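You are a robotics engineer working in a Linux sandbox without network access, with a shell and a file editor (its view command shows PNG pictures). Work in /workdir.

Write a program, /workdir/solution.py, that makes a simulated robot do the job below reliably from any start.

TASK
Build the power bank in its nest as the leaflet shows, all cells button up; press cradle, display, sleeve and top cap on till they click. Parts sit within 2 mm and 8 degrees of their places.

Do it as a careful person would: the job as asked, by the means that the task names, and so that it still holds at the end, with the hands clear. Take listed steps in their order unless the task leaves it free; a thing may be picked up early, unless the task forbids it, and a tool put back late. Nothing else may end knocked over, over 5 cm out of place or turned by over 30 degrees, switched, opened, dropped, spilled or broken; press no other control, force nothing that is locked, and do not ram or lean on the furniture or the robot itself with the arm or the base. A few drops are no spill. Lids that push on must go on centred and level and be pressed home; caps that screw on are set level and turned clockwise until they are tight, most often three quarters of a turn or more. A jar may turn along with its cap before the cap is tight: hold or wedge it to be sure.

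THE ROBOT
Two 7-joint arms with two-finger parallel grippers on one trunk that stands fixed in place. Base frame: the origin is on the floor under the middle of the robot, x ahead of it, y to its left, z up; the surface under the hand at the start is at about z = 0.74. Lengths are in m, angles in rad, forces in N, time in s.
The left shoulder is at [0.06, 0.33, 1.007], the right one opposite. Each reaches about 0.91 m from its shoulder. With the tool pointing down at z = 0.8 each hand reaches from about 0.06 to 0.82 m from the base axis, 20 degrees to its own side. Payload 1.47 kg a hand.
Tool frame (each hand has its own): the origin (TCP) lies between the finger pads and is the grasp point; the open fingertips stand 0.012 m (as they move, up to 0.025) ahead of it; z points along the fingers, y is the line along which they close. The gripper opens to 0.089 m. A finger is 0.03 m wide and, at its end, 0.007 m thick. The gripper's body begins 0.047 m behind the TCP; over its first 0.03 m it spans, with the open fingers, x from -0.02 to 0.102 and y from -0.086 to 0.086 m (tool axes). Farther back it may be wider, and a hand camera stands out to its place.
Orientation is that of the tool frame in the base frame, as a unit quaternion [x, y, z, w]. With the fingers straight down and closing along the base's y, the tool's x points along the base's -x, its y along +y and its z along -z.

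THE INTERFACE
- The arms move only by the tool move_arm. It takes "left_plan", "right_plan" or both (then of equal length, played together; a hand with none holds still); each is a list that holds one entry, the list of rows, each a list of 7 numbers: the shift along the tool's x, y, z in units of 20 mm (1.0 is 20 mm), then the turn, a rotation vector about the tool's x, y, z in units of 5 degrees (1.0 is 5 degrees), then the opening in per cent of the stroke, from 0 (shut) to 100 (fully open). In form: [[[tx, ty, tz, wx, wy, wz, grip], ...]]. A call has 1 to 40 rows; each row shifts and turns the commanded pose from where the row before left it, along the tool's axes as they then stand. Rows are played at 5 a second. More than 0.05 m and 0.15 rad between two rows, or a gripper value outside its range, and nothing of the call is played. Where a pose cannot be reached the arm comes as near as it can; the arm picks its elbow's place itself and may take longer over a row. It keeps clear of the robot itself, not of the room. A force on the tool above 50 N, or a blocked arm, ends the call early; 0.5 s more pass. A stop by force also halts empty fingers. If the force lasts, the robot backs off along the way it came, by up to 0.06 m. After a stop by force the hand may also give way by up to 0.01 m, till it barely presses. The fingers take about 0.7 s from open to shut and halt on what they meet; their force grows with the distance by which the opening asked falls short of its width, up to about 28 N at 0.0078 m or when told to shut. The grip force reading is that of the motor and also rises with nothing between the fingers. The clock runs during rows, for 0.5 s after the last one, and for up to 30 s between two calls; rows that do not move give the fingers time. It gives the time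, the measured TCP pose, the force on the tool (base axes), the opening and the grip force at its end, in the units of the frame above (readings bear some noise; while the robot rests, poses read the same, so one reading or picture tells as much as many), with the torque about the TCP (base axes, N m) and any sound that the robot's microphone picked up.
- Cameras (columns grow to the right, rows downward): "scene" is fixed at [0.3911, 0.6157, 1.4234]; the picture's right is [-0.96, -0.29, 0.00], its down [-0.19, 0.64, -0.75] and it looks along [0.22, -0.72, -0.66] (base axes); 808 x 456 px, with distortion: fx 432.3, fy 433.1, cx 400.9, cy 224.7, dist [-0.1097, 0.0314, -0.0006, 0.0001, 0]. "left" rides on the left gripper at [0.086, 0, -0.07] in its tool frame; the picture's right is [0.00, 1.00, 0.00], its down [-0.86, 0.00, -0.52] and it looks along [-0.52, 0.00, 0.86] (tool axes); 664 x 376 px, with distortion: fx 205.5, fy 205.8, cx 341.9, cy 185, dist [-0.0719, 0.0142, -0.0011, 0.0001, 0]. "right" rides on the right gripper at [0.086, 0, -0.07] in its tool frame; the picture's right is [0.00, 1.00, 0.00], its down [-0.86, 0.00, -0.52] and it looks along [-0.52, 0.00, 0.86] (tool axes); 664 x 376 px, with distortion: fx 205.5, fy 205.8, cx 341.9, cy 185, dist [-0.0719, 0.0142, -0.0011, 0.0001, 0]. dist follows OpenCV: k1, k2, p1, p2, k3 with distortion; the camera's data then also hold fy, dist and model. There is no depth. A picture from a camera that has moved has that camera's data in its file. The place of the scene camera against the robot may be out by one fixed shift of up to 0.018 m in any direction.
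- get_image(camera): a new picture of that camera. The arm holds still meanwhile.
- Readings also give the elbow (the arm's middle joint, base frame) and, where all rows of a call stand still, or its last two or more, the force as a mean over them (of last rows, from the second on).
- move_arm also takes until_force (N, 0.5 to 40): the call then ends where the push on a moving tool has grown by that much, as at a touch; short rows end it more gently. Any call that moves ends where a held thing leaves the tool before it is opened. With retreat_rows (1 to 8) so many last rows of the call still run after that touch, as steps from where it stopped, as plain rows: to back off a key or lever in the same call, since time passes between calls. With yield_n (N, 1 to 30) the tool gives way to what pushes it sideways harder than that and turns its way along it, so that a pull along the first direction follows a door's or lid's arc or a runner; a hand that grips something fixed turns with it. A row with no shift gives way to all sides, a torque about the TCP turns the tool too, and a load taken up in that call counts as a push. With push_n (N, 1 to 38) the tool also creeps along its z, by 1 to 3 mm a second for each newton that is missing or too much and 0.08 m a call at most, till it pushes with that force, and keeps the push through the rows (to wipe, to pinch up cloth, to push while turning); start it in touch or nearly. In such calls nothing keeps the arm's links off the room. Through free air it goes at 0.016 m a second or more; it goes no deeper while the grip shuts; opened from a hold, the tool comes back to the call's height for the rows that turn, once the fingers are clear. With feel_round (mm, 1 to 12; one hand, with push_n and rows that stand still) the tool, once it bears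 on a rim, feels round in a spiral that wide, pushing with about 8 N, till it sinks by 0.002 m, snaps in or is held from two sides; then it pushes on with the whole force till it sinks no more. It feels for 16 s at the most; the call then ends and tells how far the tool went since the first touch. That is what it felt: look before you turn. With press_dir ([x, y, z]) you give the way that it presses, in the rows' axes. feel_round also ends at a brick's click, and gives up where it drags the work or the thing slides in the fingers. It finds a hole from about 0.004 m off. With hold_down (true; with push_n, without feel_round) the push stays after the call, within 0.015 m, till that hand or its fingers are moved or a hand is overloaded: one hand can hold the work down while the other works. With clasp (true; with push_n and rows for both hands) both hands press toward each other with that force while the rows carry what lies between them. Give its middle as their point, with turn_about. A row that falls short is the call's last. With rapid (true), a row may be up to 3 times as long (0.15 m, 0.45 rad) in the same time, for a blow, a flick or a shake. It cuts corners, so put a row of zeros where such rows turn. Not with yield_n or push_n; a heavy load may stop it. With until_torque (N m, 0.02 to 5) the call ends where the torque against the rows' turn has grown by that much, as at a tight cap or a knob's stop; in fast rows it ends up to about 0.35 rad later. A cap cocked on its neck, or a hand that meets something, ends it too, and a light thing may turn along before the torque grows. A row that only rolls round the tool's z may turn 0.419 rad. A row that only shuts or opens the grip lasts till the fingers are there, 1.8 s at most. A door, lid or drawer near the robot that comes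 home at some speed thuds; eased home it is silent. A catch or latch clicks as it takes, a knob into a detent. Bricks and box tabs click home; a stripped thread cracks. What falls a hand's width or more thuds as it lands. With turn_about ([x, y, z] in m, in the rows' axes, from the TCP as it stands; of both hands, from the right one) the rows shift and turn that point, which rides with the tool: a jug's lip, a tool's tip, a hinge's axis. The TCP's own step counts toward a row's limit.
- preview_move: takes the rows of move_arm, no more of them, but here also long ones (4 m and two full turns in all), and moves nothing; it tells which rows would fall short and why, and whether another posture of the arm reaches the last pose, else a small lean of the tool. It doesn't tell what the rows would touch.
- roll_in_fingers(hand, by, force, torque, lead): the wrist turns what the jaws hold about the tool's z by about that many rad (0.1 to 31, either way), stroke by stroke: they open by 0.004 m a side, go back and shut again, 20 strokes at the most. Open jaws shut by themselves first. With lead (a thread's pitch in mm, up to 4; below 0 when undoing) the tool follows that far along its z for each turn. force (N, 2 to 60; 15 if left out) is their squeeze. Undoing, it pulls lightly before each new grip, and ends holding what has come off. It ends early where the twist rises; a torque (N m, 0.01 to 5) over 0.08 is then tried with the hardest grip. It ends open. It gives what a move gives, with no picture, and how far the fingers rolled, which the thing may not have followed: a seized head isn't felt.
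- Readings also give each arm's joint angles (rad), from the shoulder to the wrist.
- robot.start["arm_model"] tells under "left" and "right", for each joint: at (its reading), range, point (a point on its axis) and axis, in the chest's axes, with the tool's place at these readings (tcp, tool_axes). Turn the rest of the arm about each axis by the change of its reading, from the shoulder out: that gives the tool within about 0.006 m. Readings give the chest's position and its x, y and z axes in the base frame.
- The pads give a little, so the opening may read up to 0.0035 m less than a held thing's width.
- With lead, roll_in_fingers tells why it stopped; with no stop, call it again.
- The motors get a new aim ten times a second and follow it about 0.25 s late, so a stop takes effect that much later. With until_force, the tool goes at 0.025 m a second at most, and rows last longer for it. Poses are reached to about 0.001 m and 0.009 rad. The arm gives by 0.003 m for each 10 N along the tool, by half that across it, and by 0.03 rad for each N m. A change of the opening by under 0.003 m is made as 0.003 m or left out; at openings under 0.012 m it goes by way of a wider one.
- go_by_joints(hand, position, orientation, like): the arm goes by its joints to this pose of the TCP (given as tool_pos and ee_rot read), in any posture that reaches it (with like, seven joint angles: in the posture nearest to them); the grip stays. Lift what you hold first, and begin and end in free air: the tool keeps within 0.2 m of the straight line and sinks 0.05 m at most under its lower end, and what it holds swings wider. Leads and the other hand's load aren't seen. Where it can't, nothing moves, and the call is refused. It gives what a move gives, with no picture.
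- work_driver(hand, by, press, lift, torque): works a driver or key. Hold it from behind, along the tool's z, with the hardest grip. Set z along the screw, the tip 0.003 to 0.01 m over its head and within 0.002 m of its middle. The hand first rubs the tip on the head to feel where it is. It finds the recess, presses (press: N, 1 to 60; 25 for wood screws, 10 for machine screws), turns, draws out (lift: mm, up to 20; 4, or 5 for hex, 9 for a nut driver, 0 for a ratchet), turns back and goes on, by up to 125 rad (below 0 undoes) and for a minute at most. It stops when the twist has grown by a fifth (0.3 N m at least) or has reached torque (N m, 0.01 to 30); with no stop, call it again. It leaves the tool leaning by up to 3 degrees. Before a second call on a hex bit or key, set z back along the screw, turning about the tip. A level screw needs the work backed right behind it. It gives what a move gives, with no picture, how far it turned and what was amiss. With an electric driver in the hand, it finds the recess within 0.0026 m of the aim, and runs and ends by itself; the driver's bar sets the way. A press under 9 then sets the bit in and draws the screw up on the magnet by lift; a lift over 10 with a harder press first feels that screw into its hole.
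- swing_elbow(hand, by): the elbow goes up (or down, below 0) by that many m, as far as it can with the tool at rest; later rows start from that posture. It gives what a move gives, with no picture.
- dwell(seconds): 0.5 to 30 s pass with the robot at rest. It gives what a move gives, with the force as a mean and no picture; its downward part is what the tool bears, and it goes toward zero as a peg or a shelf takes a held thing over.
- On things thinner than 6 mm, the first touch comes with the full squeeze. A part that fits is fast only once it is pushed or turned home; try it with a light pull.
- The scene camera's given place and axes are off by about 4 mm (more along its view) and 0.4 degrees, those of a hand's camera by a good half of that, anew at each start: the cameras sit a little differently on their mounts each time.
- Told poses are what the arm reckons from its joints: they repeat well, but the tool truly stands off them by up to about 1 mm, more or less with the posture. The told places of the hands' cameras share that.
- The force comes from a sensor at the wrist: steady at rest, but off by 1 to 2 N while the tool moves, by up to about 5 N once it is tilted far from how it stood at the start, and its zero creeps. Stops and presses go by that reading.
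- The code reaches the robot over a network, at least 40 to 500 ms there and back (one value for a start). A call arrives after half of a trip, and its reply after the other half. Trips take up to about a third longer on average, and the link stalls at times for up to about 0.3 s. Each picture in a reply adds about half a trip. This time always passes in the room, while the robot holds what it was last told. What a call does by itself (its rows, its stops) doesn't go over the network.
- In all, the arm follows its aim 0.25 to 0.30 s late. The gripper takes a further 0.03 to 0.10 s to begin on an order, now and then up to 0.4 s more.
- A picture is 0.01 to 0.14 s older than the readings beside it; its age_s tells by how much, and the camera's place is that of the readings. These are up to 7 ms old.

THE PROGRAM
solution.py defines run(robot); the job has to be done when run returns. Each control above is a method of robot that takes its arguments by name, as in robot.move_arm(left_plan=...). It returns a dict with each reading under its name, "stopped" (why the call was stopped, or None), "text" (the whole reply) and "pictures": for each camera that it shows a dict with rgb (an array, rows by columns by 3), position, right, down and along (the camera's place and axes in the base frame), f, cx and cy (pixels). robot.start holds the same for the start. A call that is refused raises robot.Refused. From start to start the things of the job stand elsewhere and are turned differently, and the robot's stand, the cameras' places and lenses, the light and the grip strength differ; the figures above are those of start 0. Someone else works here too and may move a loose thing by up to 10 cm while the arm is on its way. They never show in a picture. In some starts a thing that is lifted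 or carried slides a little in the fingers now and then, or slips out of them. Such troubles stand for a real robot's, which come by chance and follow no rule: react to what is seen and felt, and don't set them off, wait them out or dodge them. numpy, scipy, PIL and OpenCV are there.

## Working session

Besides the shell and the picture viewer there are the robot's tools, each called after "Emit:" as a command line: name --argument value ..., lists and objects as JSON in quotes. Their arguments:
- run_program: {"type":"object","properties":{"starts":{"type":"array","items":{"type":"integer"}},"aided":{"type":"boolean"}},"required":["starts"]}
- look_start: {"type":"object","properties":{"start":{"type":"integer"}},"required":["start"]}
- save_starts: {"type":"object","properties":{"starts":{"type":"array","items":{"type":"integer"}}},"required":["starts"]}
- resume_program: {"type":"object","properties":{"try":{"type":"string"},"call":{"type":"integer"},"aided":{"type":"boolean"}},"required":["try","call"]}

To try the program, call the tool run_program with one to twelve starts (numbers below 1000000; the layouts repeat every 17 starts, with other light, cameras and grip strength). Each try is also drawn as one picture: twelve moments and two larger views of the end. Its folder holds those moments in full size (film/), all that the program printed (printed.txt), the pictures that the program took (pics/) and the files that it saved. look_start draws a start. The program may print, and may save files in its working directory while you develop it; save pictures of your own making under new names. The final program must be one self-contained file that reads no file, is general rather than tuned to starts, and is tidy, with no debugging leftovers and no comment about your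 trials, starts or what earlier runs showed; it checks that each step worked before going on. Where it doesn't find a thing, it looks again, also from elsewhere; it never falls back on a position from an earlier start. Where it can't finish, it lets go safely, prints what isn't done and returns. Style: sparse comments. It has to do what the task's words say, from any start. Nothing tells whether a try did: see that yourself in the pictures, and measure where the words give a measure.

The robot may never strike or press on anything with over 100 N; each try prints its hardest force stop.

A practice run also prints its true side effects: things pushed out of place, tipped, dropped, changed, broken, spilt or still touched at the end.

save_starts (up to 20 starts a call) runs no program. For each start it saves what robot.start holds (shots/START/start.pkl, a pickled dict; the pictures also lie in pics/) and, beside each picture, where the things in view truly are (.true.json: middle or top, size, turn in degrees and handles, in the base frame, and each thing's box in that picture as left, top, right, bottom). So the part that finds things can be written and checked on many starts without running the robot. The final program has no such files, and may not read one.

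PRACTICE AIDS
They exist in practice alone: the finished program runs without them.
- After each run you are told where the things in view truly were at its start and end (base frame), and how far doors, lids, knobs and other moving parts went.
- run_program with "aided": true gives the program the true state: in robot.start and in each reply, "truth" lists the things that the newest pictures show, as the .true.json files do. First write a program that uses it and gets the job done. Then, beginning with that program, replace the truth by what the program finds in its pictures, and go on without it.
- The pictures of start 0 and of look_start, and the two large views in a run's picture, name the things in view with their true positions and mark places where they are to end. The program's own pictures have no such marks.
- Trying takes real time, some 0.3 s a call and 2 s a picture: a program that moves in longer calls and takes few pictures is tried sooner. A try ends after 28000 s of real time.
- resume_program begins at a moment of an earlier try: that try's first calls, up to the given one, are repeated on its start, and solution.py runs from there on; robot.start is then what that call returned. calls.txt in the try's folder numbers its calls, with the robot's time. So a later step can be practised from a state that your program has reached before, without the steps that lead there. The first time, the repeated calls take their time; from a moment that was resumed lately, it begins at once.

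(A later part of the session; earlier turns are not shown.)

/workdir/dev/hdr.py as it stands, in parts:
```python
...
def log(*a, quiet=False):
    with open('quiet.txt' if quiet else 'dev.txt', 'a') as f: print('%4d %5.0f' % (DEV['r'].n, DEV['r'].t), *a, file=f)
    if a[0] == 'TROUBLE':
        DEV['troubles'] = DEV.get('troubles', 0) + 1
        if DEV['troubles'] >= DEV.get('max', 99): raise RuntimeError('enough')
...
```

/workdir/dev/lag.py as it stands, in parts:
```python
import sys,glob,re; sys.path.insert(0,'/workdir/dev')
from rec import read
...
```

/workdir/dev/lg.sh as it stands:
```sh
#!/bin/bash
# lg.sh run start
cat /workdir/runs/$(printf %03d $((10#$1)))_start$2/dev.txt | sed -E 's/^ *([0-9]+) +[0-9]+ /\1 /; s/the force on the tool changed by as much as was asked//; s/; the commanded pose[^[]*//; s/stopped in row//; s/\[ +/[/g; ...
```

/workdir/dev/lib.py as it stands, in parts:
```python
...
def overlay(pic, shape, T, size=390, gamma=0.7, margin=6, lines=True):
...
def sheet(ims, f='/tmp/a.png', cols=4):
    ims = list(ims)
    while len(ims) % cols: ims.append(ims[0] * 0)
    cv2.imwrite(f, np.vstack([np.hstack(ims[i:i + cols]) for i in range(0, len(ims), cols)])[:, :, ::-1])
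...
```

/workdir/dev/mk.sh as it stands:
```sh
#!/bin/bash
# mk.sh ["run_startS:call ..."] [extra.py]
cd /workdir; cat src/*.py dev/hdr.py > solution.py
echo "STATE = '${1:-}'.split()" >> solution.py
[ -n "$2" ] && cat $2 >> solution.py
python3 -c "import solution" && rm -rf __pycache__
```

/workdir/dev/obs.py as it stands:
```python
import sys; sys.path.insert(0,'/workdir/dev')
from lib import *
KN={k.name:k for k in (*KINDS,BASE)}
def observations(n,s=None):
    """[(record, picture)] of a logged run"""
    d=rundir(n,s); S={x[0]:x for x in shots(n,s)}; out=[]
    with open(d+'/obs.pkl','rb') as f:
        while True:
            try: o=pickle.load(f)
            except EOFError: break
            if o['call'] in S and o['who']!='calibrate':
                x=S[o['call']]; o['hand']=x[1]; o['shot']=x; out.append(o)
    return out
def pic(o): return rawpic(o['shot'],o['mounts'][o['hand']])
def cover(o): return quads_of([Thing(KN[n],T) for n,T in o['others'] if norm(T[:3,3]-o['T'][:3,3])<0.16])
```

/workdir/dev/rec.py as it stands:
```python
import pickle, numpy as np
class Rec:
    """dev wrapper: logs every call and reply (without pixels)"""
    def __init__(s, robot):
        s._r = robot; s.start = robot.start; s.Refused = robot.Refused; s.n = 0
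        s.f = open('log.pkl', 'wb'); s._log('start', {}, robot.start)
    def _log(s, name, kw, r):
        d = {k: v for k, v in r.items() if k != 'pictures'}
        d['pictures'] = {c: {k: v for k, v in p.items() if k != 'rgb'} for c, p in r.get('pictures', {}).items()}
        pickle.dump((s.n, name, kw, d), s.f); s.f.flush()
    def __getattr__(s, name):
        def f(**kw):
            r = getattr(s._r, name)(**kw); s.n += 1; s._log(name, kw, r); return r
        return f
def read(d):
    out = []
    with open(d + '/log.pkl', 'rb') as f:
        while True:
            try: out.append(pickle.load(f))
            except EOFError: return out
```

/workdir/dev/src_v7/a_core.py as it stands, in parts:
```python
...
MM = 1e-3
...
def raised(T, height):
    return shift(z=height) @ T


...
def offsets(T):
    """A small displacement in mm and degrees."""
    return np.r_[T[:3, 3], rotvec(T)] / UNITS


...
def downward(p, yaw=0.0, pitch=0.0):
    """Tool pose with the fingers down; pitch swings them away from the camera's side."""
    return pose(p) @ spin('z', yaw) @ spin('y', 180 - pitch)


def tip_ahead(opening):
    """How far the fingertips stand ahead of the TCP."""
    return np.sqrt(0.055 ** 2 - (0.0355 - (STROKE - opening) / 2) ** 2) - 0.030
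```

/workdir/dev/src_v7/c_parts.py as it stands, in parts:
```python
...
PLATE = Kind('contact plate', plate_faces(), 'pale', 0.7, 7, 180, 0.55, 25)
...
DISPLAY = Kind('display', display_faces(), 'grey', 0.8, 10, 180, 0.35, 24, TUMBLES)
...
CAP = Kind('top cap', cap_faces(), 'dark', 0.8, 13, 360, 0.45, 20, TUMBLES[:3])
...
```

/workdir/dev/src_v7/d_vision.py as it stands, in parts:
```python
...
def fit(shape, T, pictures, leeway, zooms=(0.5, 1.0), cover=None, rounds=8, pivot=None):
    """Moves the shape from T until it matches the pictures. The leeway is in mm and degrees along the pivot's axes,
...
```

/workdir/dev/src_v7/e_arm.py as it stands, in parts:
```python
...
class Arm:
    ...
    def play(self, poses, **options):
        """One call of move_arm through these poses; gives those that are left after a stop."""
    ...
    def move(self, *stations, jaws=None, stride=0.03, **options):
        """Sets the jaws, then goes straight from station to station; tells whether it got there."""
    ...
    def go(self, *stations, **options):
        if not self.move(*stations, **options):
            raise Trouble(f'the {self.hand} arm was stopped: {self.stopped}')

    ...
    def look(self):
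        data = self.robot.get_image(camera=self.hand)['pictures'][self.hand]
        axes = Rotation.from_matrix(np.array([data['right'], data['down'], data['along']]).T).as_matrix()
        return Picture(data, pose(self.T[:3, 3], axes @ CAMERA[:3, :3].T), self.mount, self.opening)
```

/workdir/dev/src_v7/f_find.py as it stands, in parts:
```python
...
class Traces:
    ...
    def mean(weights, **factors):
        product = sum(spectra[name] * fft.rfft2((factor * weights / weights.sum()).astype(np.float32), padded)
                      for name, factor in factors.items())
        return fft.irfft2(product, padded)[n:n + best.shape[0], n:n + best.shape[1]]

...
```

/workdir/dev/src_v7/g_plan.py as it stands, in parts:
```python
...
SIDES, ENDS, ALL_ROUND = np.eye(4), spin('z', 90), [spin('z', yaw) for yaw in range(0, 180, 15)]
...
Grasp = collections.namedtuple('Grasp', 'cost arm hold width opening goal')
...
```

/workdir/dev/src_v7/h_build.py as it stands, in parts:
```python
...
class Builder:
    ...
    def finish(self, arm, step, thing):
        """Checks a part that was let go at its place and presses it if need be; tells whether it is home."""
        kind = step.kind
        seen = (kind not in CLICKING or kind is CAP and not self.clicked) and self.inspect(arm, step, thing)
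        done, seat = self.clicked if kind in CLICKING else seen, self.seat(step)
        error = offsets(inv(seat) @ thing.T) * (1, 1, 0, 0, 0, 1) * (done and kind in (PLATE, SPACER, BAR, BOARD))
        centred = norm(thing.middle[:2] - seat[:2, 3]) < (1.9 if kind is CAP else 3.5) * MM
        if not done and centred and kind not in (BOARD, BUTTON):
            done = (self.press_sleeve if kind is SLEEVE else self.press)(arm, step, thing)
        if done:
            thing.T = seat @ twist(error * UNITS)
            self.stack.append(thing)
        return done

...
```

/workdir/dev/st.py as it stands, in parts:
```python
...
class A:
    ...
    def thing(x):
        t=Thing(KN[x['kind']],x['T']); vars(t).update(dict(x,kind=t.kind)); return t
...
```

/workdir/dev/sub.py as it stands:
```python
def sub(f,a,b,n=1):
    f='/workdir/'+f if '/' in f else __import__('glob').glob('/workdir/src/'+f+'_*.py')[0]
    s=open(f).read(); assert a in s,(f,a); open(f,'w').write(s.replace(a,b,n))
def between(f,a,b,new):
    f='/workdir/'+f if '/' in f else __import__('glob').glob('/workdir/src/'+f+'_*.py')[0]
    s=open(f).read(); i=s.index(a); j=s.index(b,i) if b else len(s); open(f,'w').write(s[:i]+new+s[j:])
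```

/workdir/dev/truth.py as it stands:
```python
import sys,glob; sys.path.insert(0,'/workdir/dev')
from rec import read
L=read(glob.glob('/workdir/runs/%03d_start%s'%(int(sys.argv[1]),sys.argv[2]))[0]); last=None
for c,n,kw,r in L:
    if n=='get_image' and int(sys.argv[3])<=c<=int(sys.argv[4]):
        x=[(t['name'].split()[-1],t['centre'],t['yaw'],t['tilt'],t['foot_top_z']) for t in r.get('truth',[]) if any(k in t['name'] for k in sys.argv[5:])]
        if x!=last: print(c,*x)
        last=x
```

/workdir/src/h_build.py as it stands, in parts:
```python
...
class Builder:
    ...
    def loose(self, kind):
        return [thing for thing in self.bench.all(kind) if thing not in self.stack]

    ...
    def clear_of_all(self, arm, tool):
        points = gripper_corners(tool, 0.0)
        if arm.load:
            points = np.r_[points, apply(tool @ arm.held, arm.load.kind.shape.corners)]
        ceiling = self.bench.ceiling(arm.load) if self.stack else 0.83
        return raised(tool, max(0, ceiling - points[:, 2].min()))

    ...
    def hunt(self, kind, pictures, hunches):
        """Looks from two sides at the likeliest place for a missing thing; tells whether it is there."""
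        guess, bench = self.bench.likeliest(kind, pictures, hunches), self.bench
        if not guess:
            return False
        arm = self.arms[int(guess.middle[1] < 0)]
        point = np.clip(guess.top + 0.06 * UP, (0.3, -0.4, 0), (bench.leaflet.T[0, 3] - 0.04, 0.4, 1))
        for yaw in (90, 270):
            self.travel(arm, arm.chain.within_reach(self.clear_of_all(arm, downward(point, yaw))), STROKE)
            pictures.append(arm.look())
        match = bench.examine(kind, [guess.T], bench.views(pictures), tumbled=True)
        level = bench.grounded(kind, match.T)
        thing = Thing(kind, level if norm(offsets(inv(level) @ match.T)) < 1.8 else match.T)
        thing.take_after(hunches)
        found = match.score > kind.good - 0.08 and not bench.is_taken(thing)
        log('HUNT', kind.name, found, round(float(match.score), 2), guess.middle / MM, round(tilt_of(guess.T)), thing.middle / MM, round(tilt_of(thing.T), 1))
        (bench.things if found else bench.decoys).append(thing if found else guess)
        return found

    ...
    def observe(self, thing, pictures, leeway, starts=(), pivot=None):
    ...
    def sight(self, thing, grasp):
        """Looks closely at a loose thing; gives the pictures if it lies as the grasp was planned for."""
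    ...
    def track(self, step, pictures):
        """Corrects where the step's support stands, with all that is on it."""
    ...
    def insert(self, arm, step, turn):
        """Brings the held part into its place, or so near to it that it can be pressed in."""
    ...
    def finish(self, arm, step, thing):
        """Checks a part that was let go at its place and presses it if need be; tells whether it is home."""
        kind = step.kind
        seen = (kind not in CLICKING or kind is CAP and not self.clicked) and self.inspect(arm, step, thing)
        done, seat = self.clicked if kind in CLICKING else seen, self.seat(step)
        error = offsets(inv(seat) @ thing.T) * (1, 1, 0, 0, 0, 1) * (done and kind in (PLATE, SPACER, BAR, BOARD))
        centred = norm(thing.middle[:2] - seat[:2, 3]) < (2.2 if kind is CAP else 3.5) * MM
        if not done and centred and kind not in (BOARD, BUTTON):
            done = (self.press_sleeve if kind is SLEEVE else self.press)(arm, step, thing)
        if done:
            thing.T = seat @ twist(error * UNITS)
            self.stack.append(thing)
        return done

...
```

View /tmp/a.png

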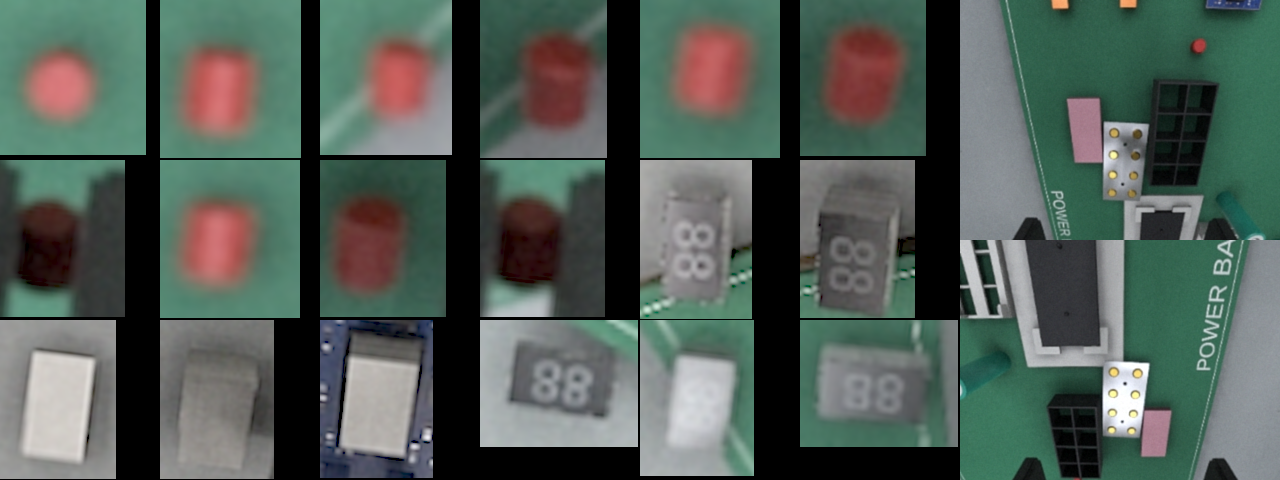

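```bash
cd /workdir; cat > /tmp/e.py <<'E'
import sys; sys.path.insert(0,'/workdir/dev')
from sub import *
sub('h',"""            pictures.append(arm.look())
            self.track(step, pictures)
""","""            pictures.append(arm.look())
            if thing.kind is not CAP:
                self.track(step, pictures)
""")
sub('h',"(1.9 if kind is CAP else 3.5)","(2.2 if kind is CAP else 3.5)")
E
python3 /tmp/e.py; cat > dev/exp7.py <<'E'
def build(self):
    arm = self.arms[0]; plate, = self.loose(PLATE)
    for press, squeeze in ((0, 1.5), (3, 1.5), (8, 3), (8, 9)):
        holds_ = [ENDS @ downward((0, 0, 1.55 * MM + tip_ahead(0.0338)), yaw) for yaw in (0, 180)]
        hold = min(holds_, key=lambda h: (plate.T @ h)[0, 0])
        g = Grasp(0, arm, hold, 0.0291, 0.0338, None)
        self.sight(plate, g); tool = plate.T @ hold
        arm.go(self.clear_of_all(arm, tool), raised(tool, 0.006))
        m = self.observe(plate, [arm.look()], (2, 2, 0.5, 1, 1, 3)); log('near', m.score, offsets(inv(plate.T) @ m.T)); plate.T = m.T; tool = plate.T @ hold
        arm.go(raised(tool, 0.005))
        arm.move(raised(tool, -0.004), stride=0.0007, until_force=1.5)
        log('touch', offsets(inv(tool) @ arm.T), arm.force, arm.opening)
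        if press: arm.move(raised(arm.aim, -press * 0.7 * MM)); log('pressed', offsets(inv(tool) @ arm.T), arm.force)
        arm.look()
        arm.move(jaws=0.0291 - squeeze * MM); arm.move(arm.aim)
        log('shut', press, squeeze, offsets(inv(tool) @ arm.T), arm.force, arm.opening)
        arm.move(raised(tool, 0.008), stride=0.002); log('lifted', arm.force, arm.opening, arm.stopped)
        arm.look()
        arm.move(raised(tool, 0.0005), stride=0.002); arm.move(raised(tool, 0.03), jaws=0.0338)
Builder.build = build
E
dev/mk.sh 033_start82:94 dev/exp7.py
```

```text
(no output)
```

Emit:
resume_program --try "033_start82" --call 94 --aided true

```text
start 82: the program ran to its end; ended at 288 s after 68 calls; force stops 0; side effects: none; picture: runs/034_start82/film.png
truly, at the start (base frame, m): contact plate middle [0.495, 0.095, 0.755], turned -90.0 degrees; lithium cell middle [0.734, 0.079, 0.778], turned -127.0 degrees; lithium cell middle [0.725, -0.051, 0.778], turned 130.0 degrees; lithium cell middle [0.58, -0.126, 0.778], turned 54.0 degrees; lithium cell middle [0.7, -0.343, 0.778], turned -163.0 degrees; lithium cell middle [0.622, -0.258, 0.778], turned -154.0 degrees; lithium cell middle [0.718, -0.104, 0.778], turned 72.0 degrees; lithium cell middle [0.636, 0.022, 0.778], turned -157.0 degrees; lithium cell middle [0.754, -0.324, 0.772], turned 111.0 degrees; cell spacer middle [0.634, -0.055, 0.756], turned 89.0 degrees; contact bar middle [0.485, 0.22, 0.758], turned -90.0 degrees; contact bar middle [0.53, 0.22, 0.758], turned -90.0 degrees; charging board middle [0.6, 0.22, 0.76], turned -90.0 degrees; power button cap middle [0.581, 0.159, 0.751], turned -46.0 degrees; cell cradle middle [0.57, 0.095, 0.76], turned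 -90.0 degrees; charge display middle [0.579, 0.302, 0.751], turned -42.0 degrees
truly, at the end (base frame, m): contact plate middle [0.528, 0.056, 0.75], turned -94.0 degrees; lithium cell middle [0.734, 0.079, 0.778], turned -127.0 degrees; lithium cell middle [0.725, -0.051, 0.778], turned 130.0 degrees; lithium cell middle [0.58, -0.126, 0.778], turned 54.0 degrees; lithium cell middle [0.7, -0.343, 0.778], turned -163.0 degrees; lithium cell middle [0.622, -0.258, 0.778], turned -154.0 degrees; lithium cell middle [0.718, -0.104, 0.778], turned 72.0 degrees; lithium cell middle [0.636, 0.022, 0.778], turned -157.0 degrees; lithium cell middle [0.754, -0.324, 0.772], turned 111.0 degrees; cell spacer middle [0.634, -0.055, 0.756], turned 89.0 degrees; contact bar middle [0.485, 0.22, 0.758], turned -90.0 degrees; contact bar middle [0.53, 0.22, 0.758], turned -90.0 degrees; charging board middle [0.6, 0.22, 0.76], turned -90.0 degrees; power button cap middle [0.581, 0.159, 0.751], turned -46.0 degrees; cell cradle middle [0.571, 0.095, 0.76], turned -90.0 degrees; charge display middle [0.579, 0.302, 0.751], turned -42.0 degrees
not done: contact plate, cradle, cell, cell, cell, cell, cell, cell, cell, cell, spacer, contact bar, contact bar, charging board, display, button, sleeve, top cap
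```

```bash
cd /workdir; W=140 dev/lg.sh 34 82; python3 dev/truth.py 34 82 0 1000 plate
```

```text
99 sight contact plate 0.69 [0.18 -0.09 0.59 -2.79 0.31 -0.] [527.64 62.45 750.21] 3.5 2
101 near 0.50872934 [0.08 1.02 -0.06 -0.53 0.5 -0.83]
103 touch [-0.37 0.13 -0.81 -0.06 -0.19 -0.03] [-0.2 0.2 0.4] 0.034
106 shut 0 1.5 [-0.46 0.02 -1.11 -0.06 -0.19 -0.03] [0.2 -0.3 0.9] 0.028
107 lifted [0. -0.2 -0.3] 0.028 
114 sight contact plate 0.68 [-0.23 -0.84 -0.76 0.65 0.09 1.04] [527.8 62.55 749.39] 2.9 2
116 near 0.483496 [1.03 1.47 0.36 -0.63 0.35 -1.14]
118 touch [0.18 -0.18 -1.14 0.27 0.05 -0.01] [-0.1 0.4 0.5] 0.034
119 pressed [-0.14 -0.35 -0.95 0.26 -0.06 -0.01] [-1.3 1. 3.6]
122 shut 3 1.5 [-0.81 -1.31 -1.03 0.15 0.06 -0.01] [-0.1 -0.7 2.7] 0.028
123 lifted [-0.2 0. -0.4] 0.028 
130 sight contact plate 0.7 [0.96 -1.84 0.83 1.28 -0.85 -0.] [527.34 60.68 750.69] 3.2 2
132 near 0.50519943 [-0.16 0.44 0.03 0.54 0.18 -0.14]
134 touch [0.51 -0.35 0.32 -0.12 0.14 0.01] [0. 0.1 0.5] 0.034
135 pressed [0.18 -0.82 0.44 -0.01 0.02 -0.1] [-3.5 1.6 8.9]
138 shut 8 3 [-0.98 -1.54 0.27 0.2 -0.44 0.14] [-1.8 1.1 9.8] 0.0272
139 lifted [-0.1 0.2 -0.2] 0.026 
146 sight contact plate 0.71 [0.53 -0.95 -0.27 -1.01 -0.11 -0.04] [526.82 60.34 750.47] 3.2 2
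148 near 0.48736435 [0.34 0.39 0.2 1.06 -0.01 0.27]
150 touch [0.35 -0.76 0.41 -0.03 -0.16 0.24] [-0.2 -0.2 0.5] 0.034
151 pressed [0.02 -1.13 0.63 -0.03 -0.27 0.24] [-3.6 1.9 9.1]
155 shut 8 9 [-1.73 -1.92 -1.44 0.2 -0.17 0.01] [-3.7 1.6 13.5] 0.0208
156 lifted [0. 0.1 0.] 0.0204 
162 END cpu 2
97 ('plate', [0.527, 0.062, 0.75], -93.0, 3, [0.746, 0.753])
124 ('plate', [0.527, 0.061, 0.75], -94.0, 3, [0.746, 0.753])
140 ('plate', [0.527, 0.06, 0.75], -94.0, 3, [0.746, 0.753])
157 ('plate', [0.528, 0.059, 0.75], -94.0, 3, [0.746, 0.753])
```

```bash
cd /workdir; cat > dev/exp7.py <<'E'
def build(self):
    arm = self.arms[0]; plate, = self.loose(PLATE); last = {}
    rd = arm.read
    def read(r): last.update(r); rd(r)
    arm.read = read
    for i, (press, squeeze) in enumerate(((2, 3), (2, 3.7), (2, 4.4), (2, 5.1), (2, 6), (2, 7), (15, 4.4), (15, 6))):
        holds_ = [ENDS @ downward((0, 0, 1.55 * MM + tip_ahead(0.0338)), yaw) for yaw in (0, 180)]
        hold = min(holds_, key=lambda h: (plate.T @ h)[0, 0])
        g = Grasp(0, arm, hold, 0.0291, 0.0338, None)
        if i % 2 == 0: self.sight(plate, g)
        tool = plate.T @ hold
        arm.go(raised(tool, 0.03), raised(tool, 0.005))
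        arm.move(raised(tool, -0.004), stride=0.0007, until_force=1.5)
        log('touch', offsets(inv(tool) @ arm.T)[:3], arm.T[2, 3] / MM, arm.force, arm.opening)
        arm.play([arm.aim] * 8, push_n=press); log('pressed', offsets(inv(tool) @ arm.T)[:3], arm.force)
        arm.move(jaws=0.0291 - squeeze * MM); arm.move(arm.aim)
        log('shut', press, squeeze, offsets(inv(tool) @ arm.T)[:3], arm.force, arm.opening, last['left_grip_force'])
        arm.move(raised(tool, 0.008), stride=0.002); log('lifted', arm.force, arm.opening, last['left_grip_force'], arm.stopped)
        arm.look()
        arm.move(raised(tool, 0.0005), stride=0.002); arm.move(raised(tool, 0.03), jaws=0.0338)
Builder.build = build
E
dev/mk.sh 033_start82:94 dev/exp7.py
```

```text
(no output)
```

Emit:
resume_program --try "033_start82" --call 94 --aided true

```text
start 82: the program ran to its end; ended at 354 s after 102 calls; force stops 0; side effects: none; picture: runs/035_start82/film.png
truly, at the start (base frame, m): contact plate middle [0.495, 0.095, 0.755], turned -90.0 degrees; lithium cell middle [0.734, 0.079, 0.778], turned -127.0 degrees; lithium cell middle [0.725, -0.051, 0.778], turned 130.0 degrees; lithium cell middle [0.58, -0.126, 0.778], turned 54.0 degrees; lithium cell middle [0.7, -0.343, 0.778], turned -163.0 degrees; lithium cell middle [0.622, -0.258, 0.778], turned -154.0 degrees; lithium cell middle [0.718, -0.104, 0.778], turned 72.0 degrees; lithium cell middle [0.636, 0.022, 0.778], turned -157.0 degrees; lithium cell middle [0.754, -0.324, 0.772], turned 111.0 degrees; cell spacer middle [0.634, -0.055, 0.756], turned 89.0 degrees; contact bar middle [0.485, 0.22, 0.758], turned -90.0 degrees; contact bar middle [0.53, 0.22, 0.758], turned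 -90.0 degrees; charging board middle [0.6, 0.22, 0.76], turned -90.0 degrees; power button cap middle [0.581, 0.159, 0.751], turned -46.0 degrees; cell cradle middle [0.57, 0.095, 0.76], turned -90.0 degrees; charge display middle [0.579, 0.302, 0.751], turned -42.0 degrees
truly, at the end (base frame, m): contact plate middle [0.529, 0.062, 0.75], turned -93.0 degrees; lithium cell middle [0.734, 0.079, 0.778], turned -127.0 degrees; lithium cell middle [0.725, -0.051, 0.778], turned 130.0 degrees; lithium cell middle [0.58, -0.126, 0.778], turned 54.0 degrees; lithium cell middle [0.7, -0.343, 0.778], turned -163.0 degrees; lithium cell middle [0.622, -0.258, 0.778], turned -154.0 degrees; lithium cell middle [0.718, -0.104, 0.778], turned 72.0 degrees; lithium cell middle [0.636, 0.022, 0.778], turned -157.0 degrees; lithium cell middle [0.754, -0.324, 0.772], turned 111.0 degrees; cell spacer middle [0.634, -0.055, 0.756], turned 89.0 degrees; contact bar middle [0.485, 0.22, 0.758], turned -90.0 degrees; contact bar middle [0.53, 0.22, 0.758], turned -90.0 degrees; charging board middle [0.6, 0.22, 0.76], turned -90.0 degrees; power button cap middle [0.581, 0.159, 0.751], turned -46.0 degrees; cell cradle middle [0.572, 0.095, 0.76], turned -91.0 degrees; charge display middle [0.579, 0.302, 0.751], turned -42.0 degrees
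not done: contact plate, cradle, cell, cell, cell, cell, cell, cell, cell, cell, spacer, contact bar, contact bar, charging board, display, button, sleeve, top cap
```

```bash
cd /workdir; W=140 dev/lg.sh 35 82 | grep -v sight; python3 dev/truth.py 35 82 0 1000 plate
```

```text
101 touch [-0.1 0.04 -0.37] 774.6977133163274 [0. 0.4 0.5] 0.034
102 pressed [-0.21 -0.05 -0.27] [0.1 0.4 2.4]
104 shut 2 3 [-0.47 0. -1.38] [-0.1 0.5 3.8] 0.0256 3.0
106 lifted [-0.5 0.2 -0.3] 0.0268 0.1 
111 touch [0.49 -0.09 -0.15] 774.4977133163275 [-0.1 0.1 0.2] 0.0336
112 pressed [0.29 -0.18 -0.15] [-0.1 0.1 0.5]
114 shut 2 3.7 [0.03 -0.36 -2.05] [-0.2 0.8 2.9] 0.0244 0.9
115 lifted [-0.1 0. 0.2] 0.0236 0.0 
126 touch [-0.38 -0.17 -0.79] 774.6977133163274 [-0.2 -0.2 0.4] 0.034
127 pressed [-0.58 -0.15 -0.69] [0.2 -0.4 2.7]
130 shut 2 4.4 [-0.57 -0.41 -1.78] [-2.1 -0.6 5.3] 0.0252 0.4
131 lifted [-0.2 -0.2 -0.1] 0.0248 0.0 
136 touch [-0.39 -0.37 -0.78] 774.6977133163274 [-0.4 0. 0.8] 0.034
137 pressed [-0.38 -0.27 -0.78] [-0.1 -0.1 0.9]
139 shut 2 5.1 [-0.66 -0.43 -2.28] [-0.2 -0.1 3.2] 0.024 0.1
140 lifted [0.1 -0.1 -0.1] 0.024 0.0 
151 touch [0.47 -0.38 -1.1] 774.8977133163273 [-0.1 -0.1 0.1] 0.034
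152 pressed [0.26 -0.46 -0.9] [-1.2 0.7 2.5]
154 shut 2 6 [-0.25 -1.1 -2.48] [-0.2 -0.5 3.4] 0.0232 0.1
155 lifted [-0.2 -0.1 0.] 0.0232 0.0 
160 touch [0.62 0.52 -1.03] 774.7977133163274 [0. 0. 0.7] 0.034
161 pressed [0.42 0.54 -0.84] [0.2 0.1 2.5]
163 shut 2 7 [0.06 -0.91 -2.38] [-1. -0.9 4.3] 0.0224 0.1
164 lifted [-0.4 0.2 -0.1] 0.022 0.0 
175 touch [0.43 -0.27 -0.67] 774.7977133163274 [-0.2 0.3 0.4] 0.034
176 pressed [-1.88 -1.7 -0.24] [-5.5 3.2 17.1]
178 shut 15 4.4 [-3.35 -1.42 -0.59] [-3.2 2.9 15.9] 0.0268 16.7
180 lifted [-0.3 0.3 -0.2] 0.0244 0.0 
185 touch [-0.18 1.08 -0.54] 774.5977133163274 [0. 0.1 0.5] 0.0344
186 pressed [-2.2 -0.47 -0.11] [-5.7 3.3 17.2]
188 shut 15 6 [-3.14 -1.23 -0.59] [-2.3 1.9 15.5] 0.0268 16.5
190 lifted [-0.3 0.1 0.1] 0.0228 0.1 
196 END cpu 1
97 ('plate', [0.527, 0.062, 0.75], -93.0, 3, [0.746, 0.753])
107 ('plate', [0.527, 0.063, 0.75], -93.0, 3, [0.746, 0.753])
116 ('plate', [0.527, 0.062, 0.75], -93.0, 3, [0.746, 0.753])
132 ('plate', [0.527, 0.063, 0.75], -94.0, 3, [0.746, 0.753])
165 ('plate', [0.527, 0.064, 0.75], -94.0, 3, [0.746, 0.753])
181 ('plate', [0.528, 0.064, 0.75], -94.0, 3, [0.746, 0.753])
191 ('plate', [0.529, 0.062, 0.75], -93.0, 3, [0.746, 0.753])
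```

```bash
cd /workdir; cat > /tmp/v.py <<'E'
import sys; sys.path.insert(0,'/workdir/dev')
from obs import *
R=collections.defaultdict(list)
for d in sorted(glob.glob('/workdir/runs/03[123]_*')+glob.glob('/workdir/runs/025_*')):
  n,s=int(d.split('/')[-1][:3]),int(d.split('start')[-1])
  for o in observations(n,s):
    if o['kind']=='display' and not (s==86 and o['call']>520):
        m=fit(DISPLAY.shape,o['T'],[pic(o)],(1,1,1,1,1,1),cover=cover(o),zooms=(1.0,),rounds=1)
        if not m.results: continue
        r=m.results[0]; c=lambda n:(lambda p:(r['area'][p]@r['colours'][p].mean(1)/(r['area'][p].sum()+1e-9),r['area'][p].sum()))(np.array([x==n for x in m.shape.shades]))
        R[o['who']].append((round(float(c('digit')[0]-c('screen')[0])),round(c('screen')[0]),int(c('digit')[1]),s,o['call']))
for k,v in R.items():
    v.sort(); print(k,len(v),v[:10],'...',v[len(v)//2],'...',v[-1:])
E
python3 /tmp/v.py; python3 dev/sliplist.py 2>&1 | tail -30
```

```text
sight 46 [(-3, 192, 65, 86, 434), (-1, 66, 72, 81, 323), (6, 133, 98, 86, 511), (9, 57, 70, 64, 570), (10, 40, 68, 72, 316), (15, 111, 54, 25, 311), (18, 77, 49, 70, 449), (23, 80, 65, 54, 324), (25, 62, 52, 58, 349), (26, 78, 51, 90, 418)] ... (37, 46, 65, 71, 422) ... [(67, 37, 67, 79, 344)]
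pick 51 [(-17, 26, 124, 72, 318), (-9, 65, 111, 70, 451), (-8, 43, 116, 58, 351), (-6, 29, 134, 81, 325), (-3, 84, 115, 87, 318), (-1, 41, 118, 75, 307), (-1, 97, 116, 86, 436), (-1, 98, 114, 86, 436), (2, 72, 118, 19, 319), (4, 74, 123, 76, 353)] ... (12, 45, 96, 54, 326) ... [(42, 38, 95, 88, 325)]
check_load 520 [(-46, 91, 141, 77, 407), (-43, 78, 122, 73, 333), (-43, 93, 133, 77, 407), (-40, 69, 117, 76, 360), (-40, 100, 149, 89, 380), (-39, 101, 146, 89, 380), (-38, 71, 125, 76, 360), (-36, 65, 137, 68, 360), (-35, 65, 136, 68, 360), (-35, 73, 140, 81, 333)] ... (5, 36, 154, 77, 407) ... [(66, 25, 106, 79, 356)]
Traceback (most recent call last):
  File "/workdir/dev/sliplist.py", line 5, in <module>
    if int(f.split('/')[-1][:3])<int(sys.argv[1]): continue
                                     ~~~~~~~~^^^
IndexError: list index out of range
```

```bash
cd /workdir; cat > /tmp/v.py <<'E'
import sys; sys.path.insert(0,'/workdir/dev')
from obs import *
a=[];b=[]
for n,s,calls in ((33,81,(323,325)),(32,72,(316,318)),(32,70,(451,)),(33,88,(325,))):
  seen=set()
  for o in observations(n,s):
    if o['call'] in calls and o['call'] not in seen:
        seen.add(o['call']); p=pic(o); a.append(overlay(p,KN[o['kind']].shape,o['T'],200,margin=5,lines=False)); b.append(overlay(p,KN[o['kind']].shape,o['T'],200,margin=5)); print(o['score'])
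sheet(a+b,cols=6)
E
python3 /tmp/v.py; sed -n 1,85p src/b_mesh.py
```

```text
0.32246876
0.41176683
0.4378922
0.60931706
0.6426468
0.5365412


# ---------------------------------------------------------------- shapes
# A face is (four corners in mm, anticlockwise from outside, name of its shade).

def flat(x0, x1, y0, y1, z, shade):
    (x0, x1), (y0, y1) = sorted((x0, x1)), sorted((y0, y1))
    return [([(x0, y0, z), (x1, y0, z), (x1, y1, z), (x0, y1, z)], shade)]


def walls(outline, z0, z1, shade, facets=4):
    faces = []
    for a, b in zip(outline, outline[1:] + outline[:1]):
        facing = int(np.round(np.arctan2(b[1] - a[1], b[0] - a[0]) / (2 * np.pi) * facets + 1e-3)) % facets
        faces.append(([(*a, z0), (*b, z0), (*b, z1), (*a, z1)], f'{shade}:{facing}'))
    return faces


def lid(outline, z, shade):
    n = len(outline)
    return [([(*outline[k], z) for k in (i, i + 1, n - 2 - i, n - 1 - i)], shade) for i in range(n // 2 - 1)]


def band(outer, z0, inner, z1, shade):
    return [([(*outer[i - 1], z0), (*outer[i], z0), (*inner[i], z1), (*inner[i - 1], z1)], shade)
            for i in range(len(outer))]


def oblong(x, y, half_x, half_y):
    return [(x - half_x, y - half_y), (x + half_x, y - half_y), (x + half_x, y + half_y), (x - half_x, y + half_y)]


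def bevelled(x0, x1, half, cut):
    near = [(x0, cut - half), (x0 + cut, -half), (x1 - cut, -half), (x1, cut - half)]
    return near + [(x, -y) for x, y in near[::-1]]


def circle(x, y, radius, n=16):
    radius = radius * (1 + (np.pi / n) ** 2 / 3)
    return [(x + radius * np.cos(a), y + radius * np.sin(a)) for a in np.arange(n) * 2 * np.pi / n]


def prism(outline, z0, z1, shade, side=None, facets=4):
    return (lid(outline, z1, shade) + walls(outline, z0, z1, side or shade, facets)
            + lid(outline[::-1], z0, (side or shade) + ':under'))


def block(x0, x1, y0, y1, z0, z1, shade, side=None):
    return prism(oblong((x0 + x1) / 2, (y0 + y1) / 2, abs(x1 - x0) / 2, abs(y1 - y0) / 2), z0, z1, shade, side)


def pierced(half_x, half_y, holes, z, shade):
    """A level face with oblong holes (x, y, half_x, half_y)."""
    cuts = sorted({-half_x, half_x, *(round(h[0] + s * h[2], 3) for h in holes for s in (-1, 1))})
    faces = []
    for x0, x1 in zip(cuts, cuts[1:]):
        ends = sorted([-half_y, half_y] + [h[1] + s * h[3] for h in holes for s in (-1, 1)
                                           if abs((x0 + x1) / 2 - h[0]) < h[2]])
        for y0, y1 in zip(ends[::2], ends[1::2]):
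            faces += flat(x0, x1, y0, y1, z, shade)
    return faces


def grille(half_x, half_y, holes, z0, z1, shade, inner, side=None, x=0.0):
    faces = pierced(half_x, half_y, holes, z1, shade)
    faces += [(corners[::-1], name) for corners, name in pierced(half_x, half_y, holes, z0, shade + ':under')]
    faces += walls(oblong(0, 0, half_x, half_y), z0, z1, side or shade)
    for hole in holes:
        faces += walls(oblong(*hole)[::-1], z0, z1, inner)
    return moved(faces, x=x)


def moved(faces, x=0.0, y=0.0, z=0.0):
    return [(np.add(corners, (x, y, z)), shade) for corners, shade in faces]


class Shape:
    def __init__(self, faces):
        self.faces = faces
        self.shades = sorted({shade for _, shade in faces})
        self.quads = np.array([corners for corners, _ in faces], float) * MM
        self.group = np.array([self.shades.index(shade) for _, shade in faces])
        self.low, self.high = self.quads.min((0, 1)), self.quads.max((0, 1))
        self.middle = (self.low + self.high) / 2
        self.corners = np.array(list(itertools.product(*zip(self.low, self.high))))
```

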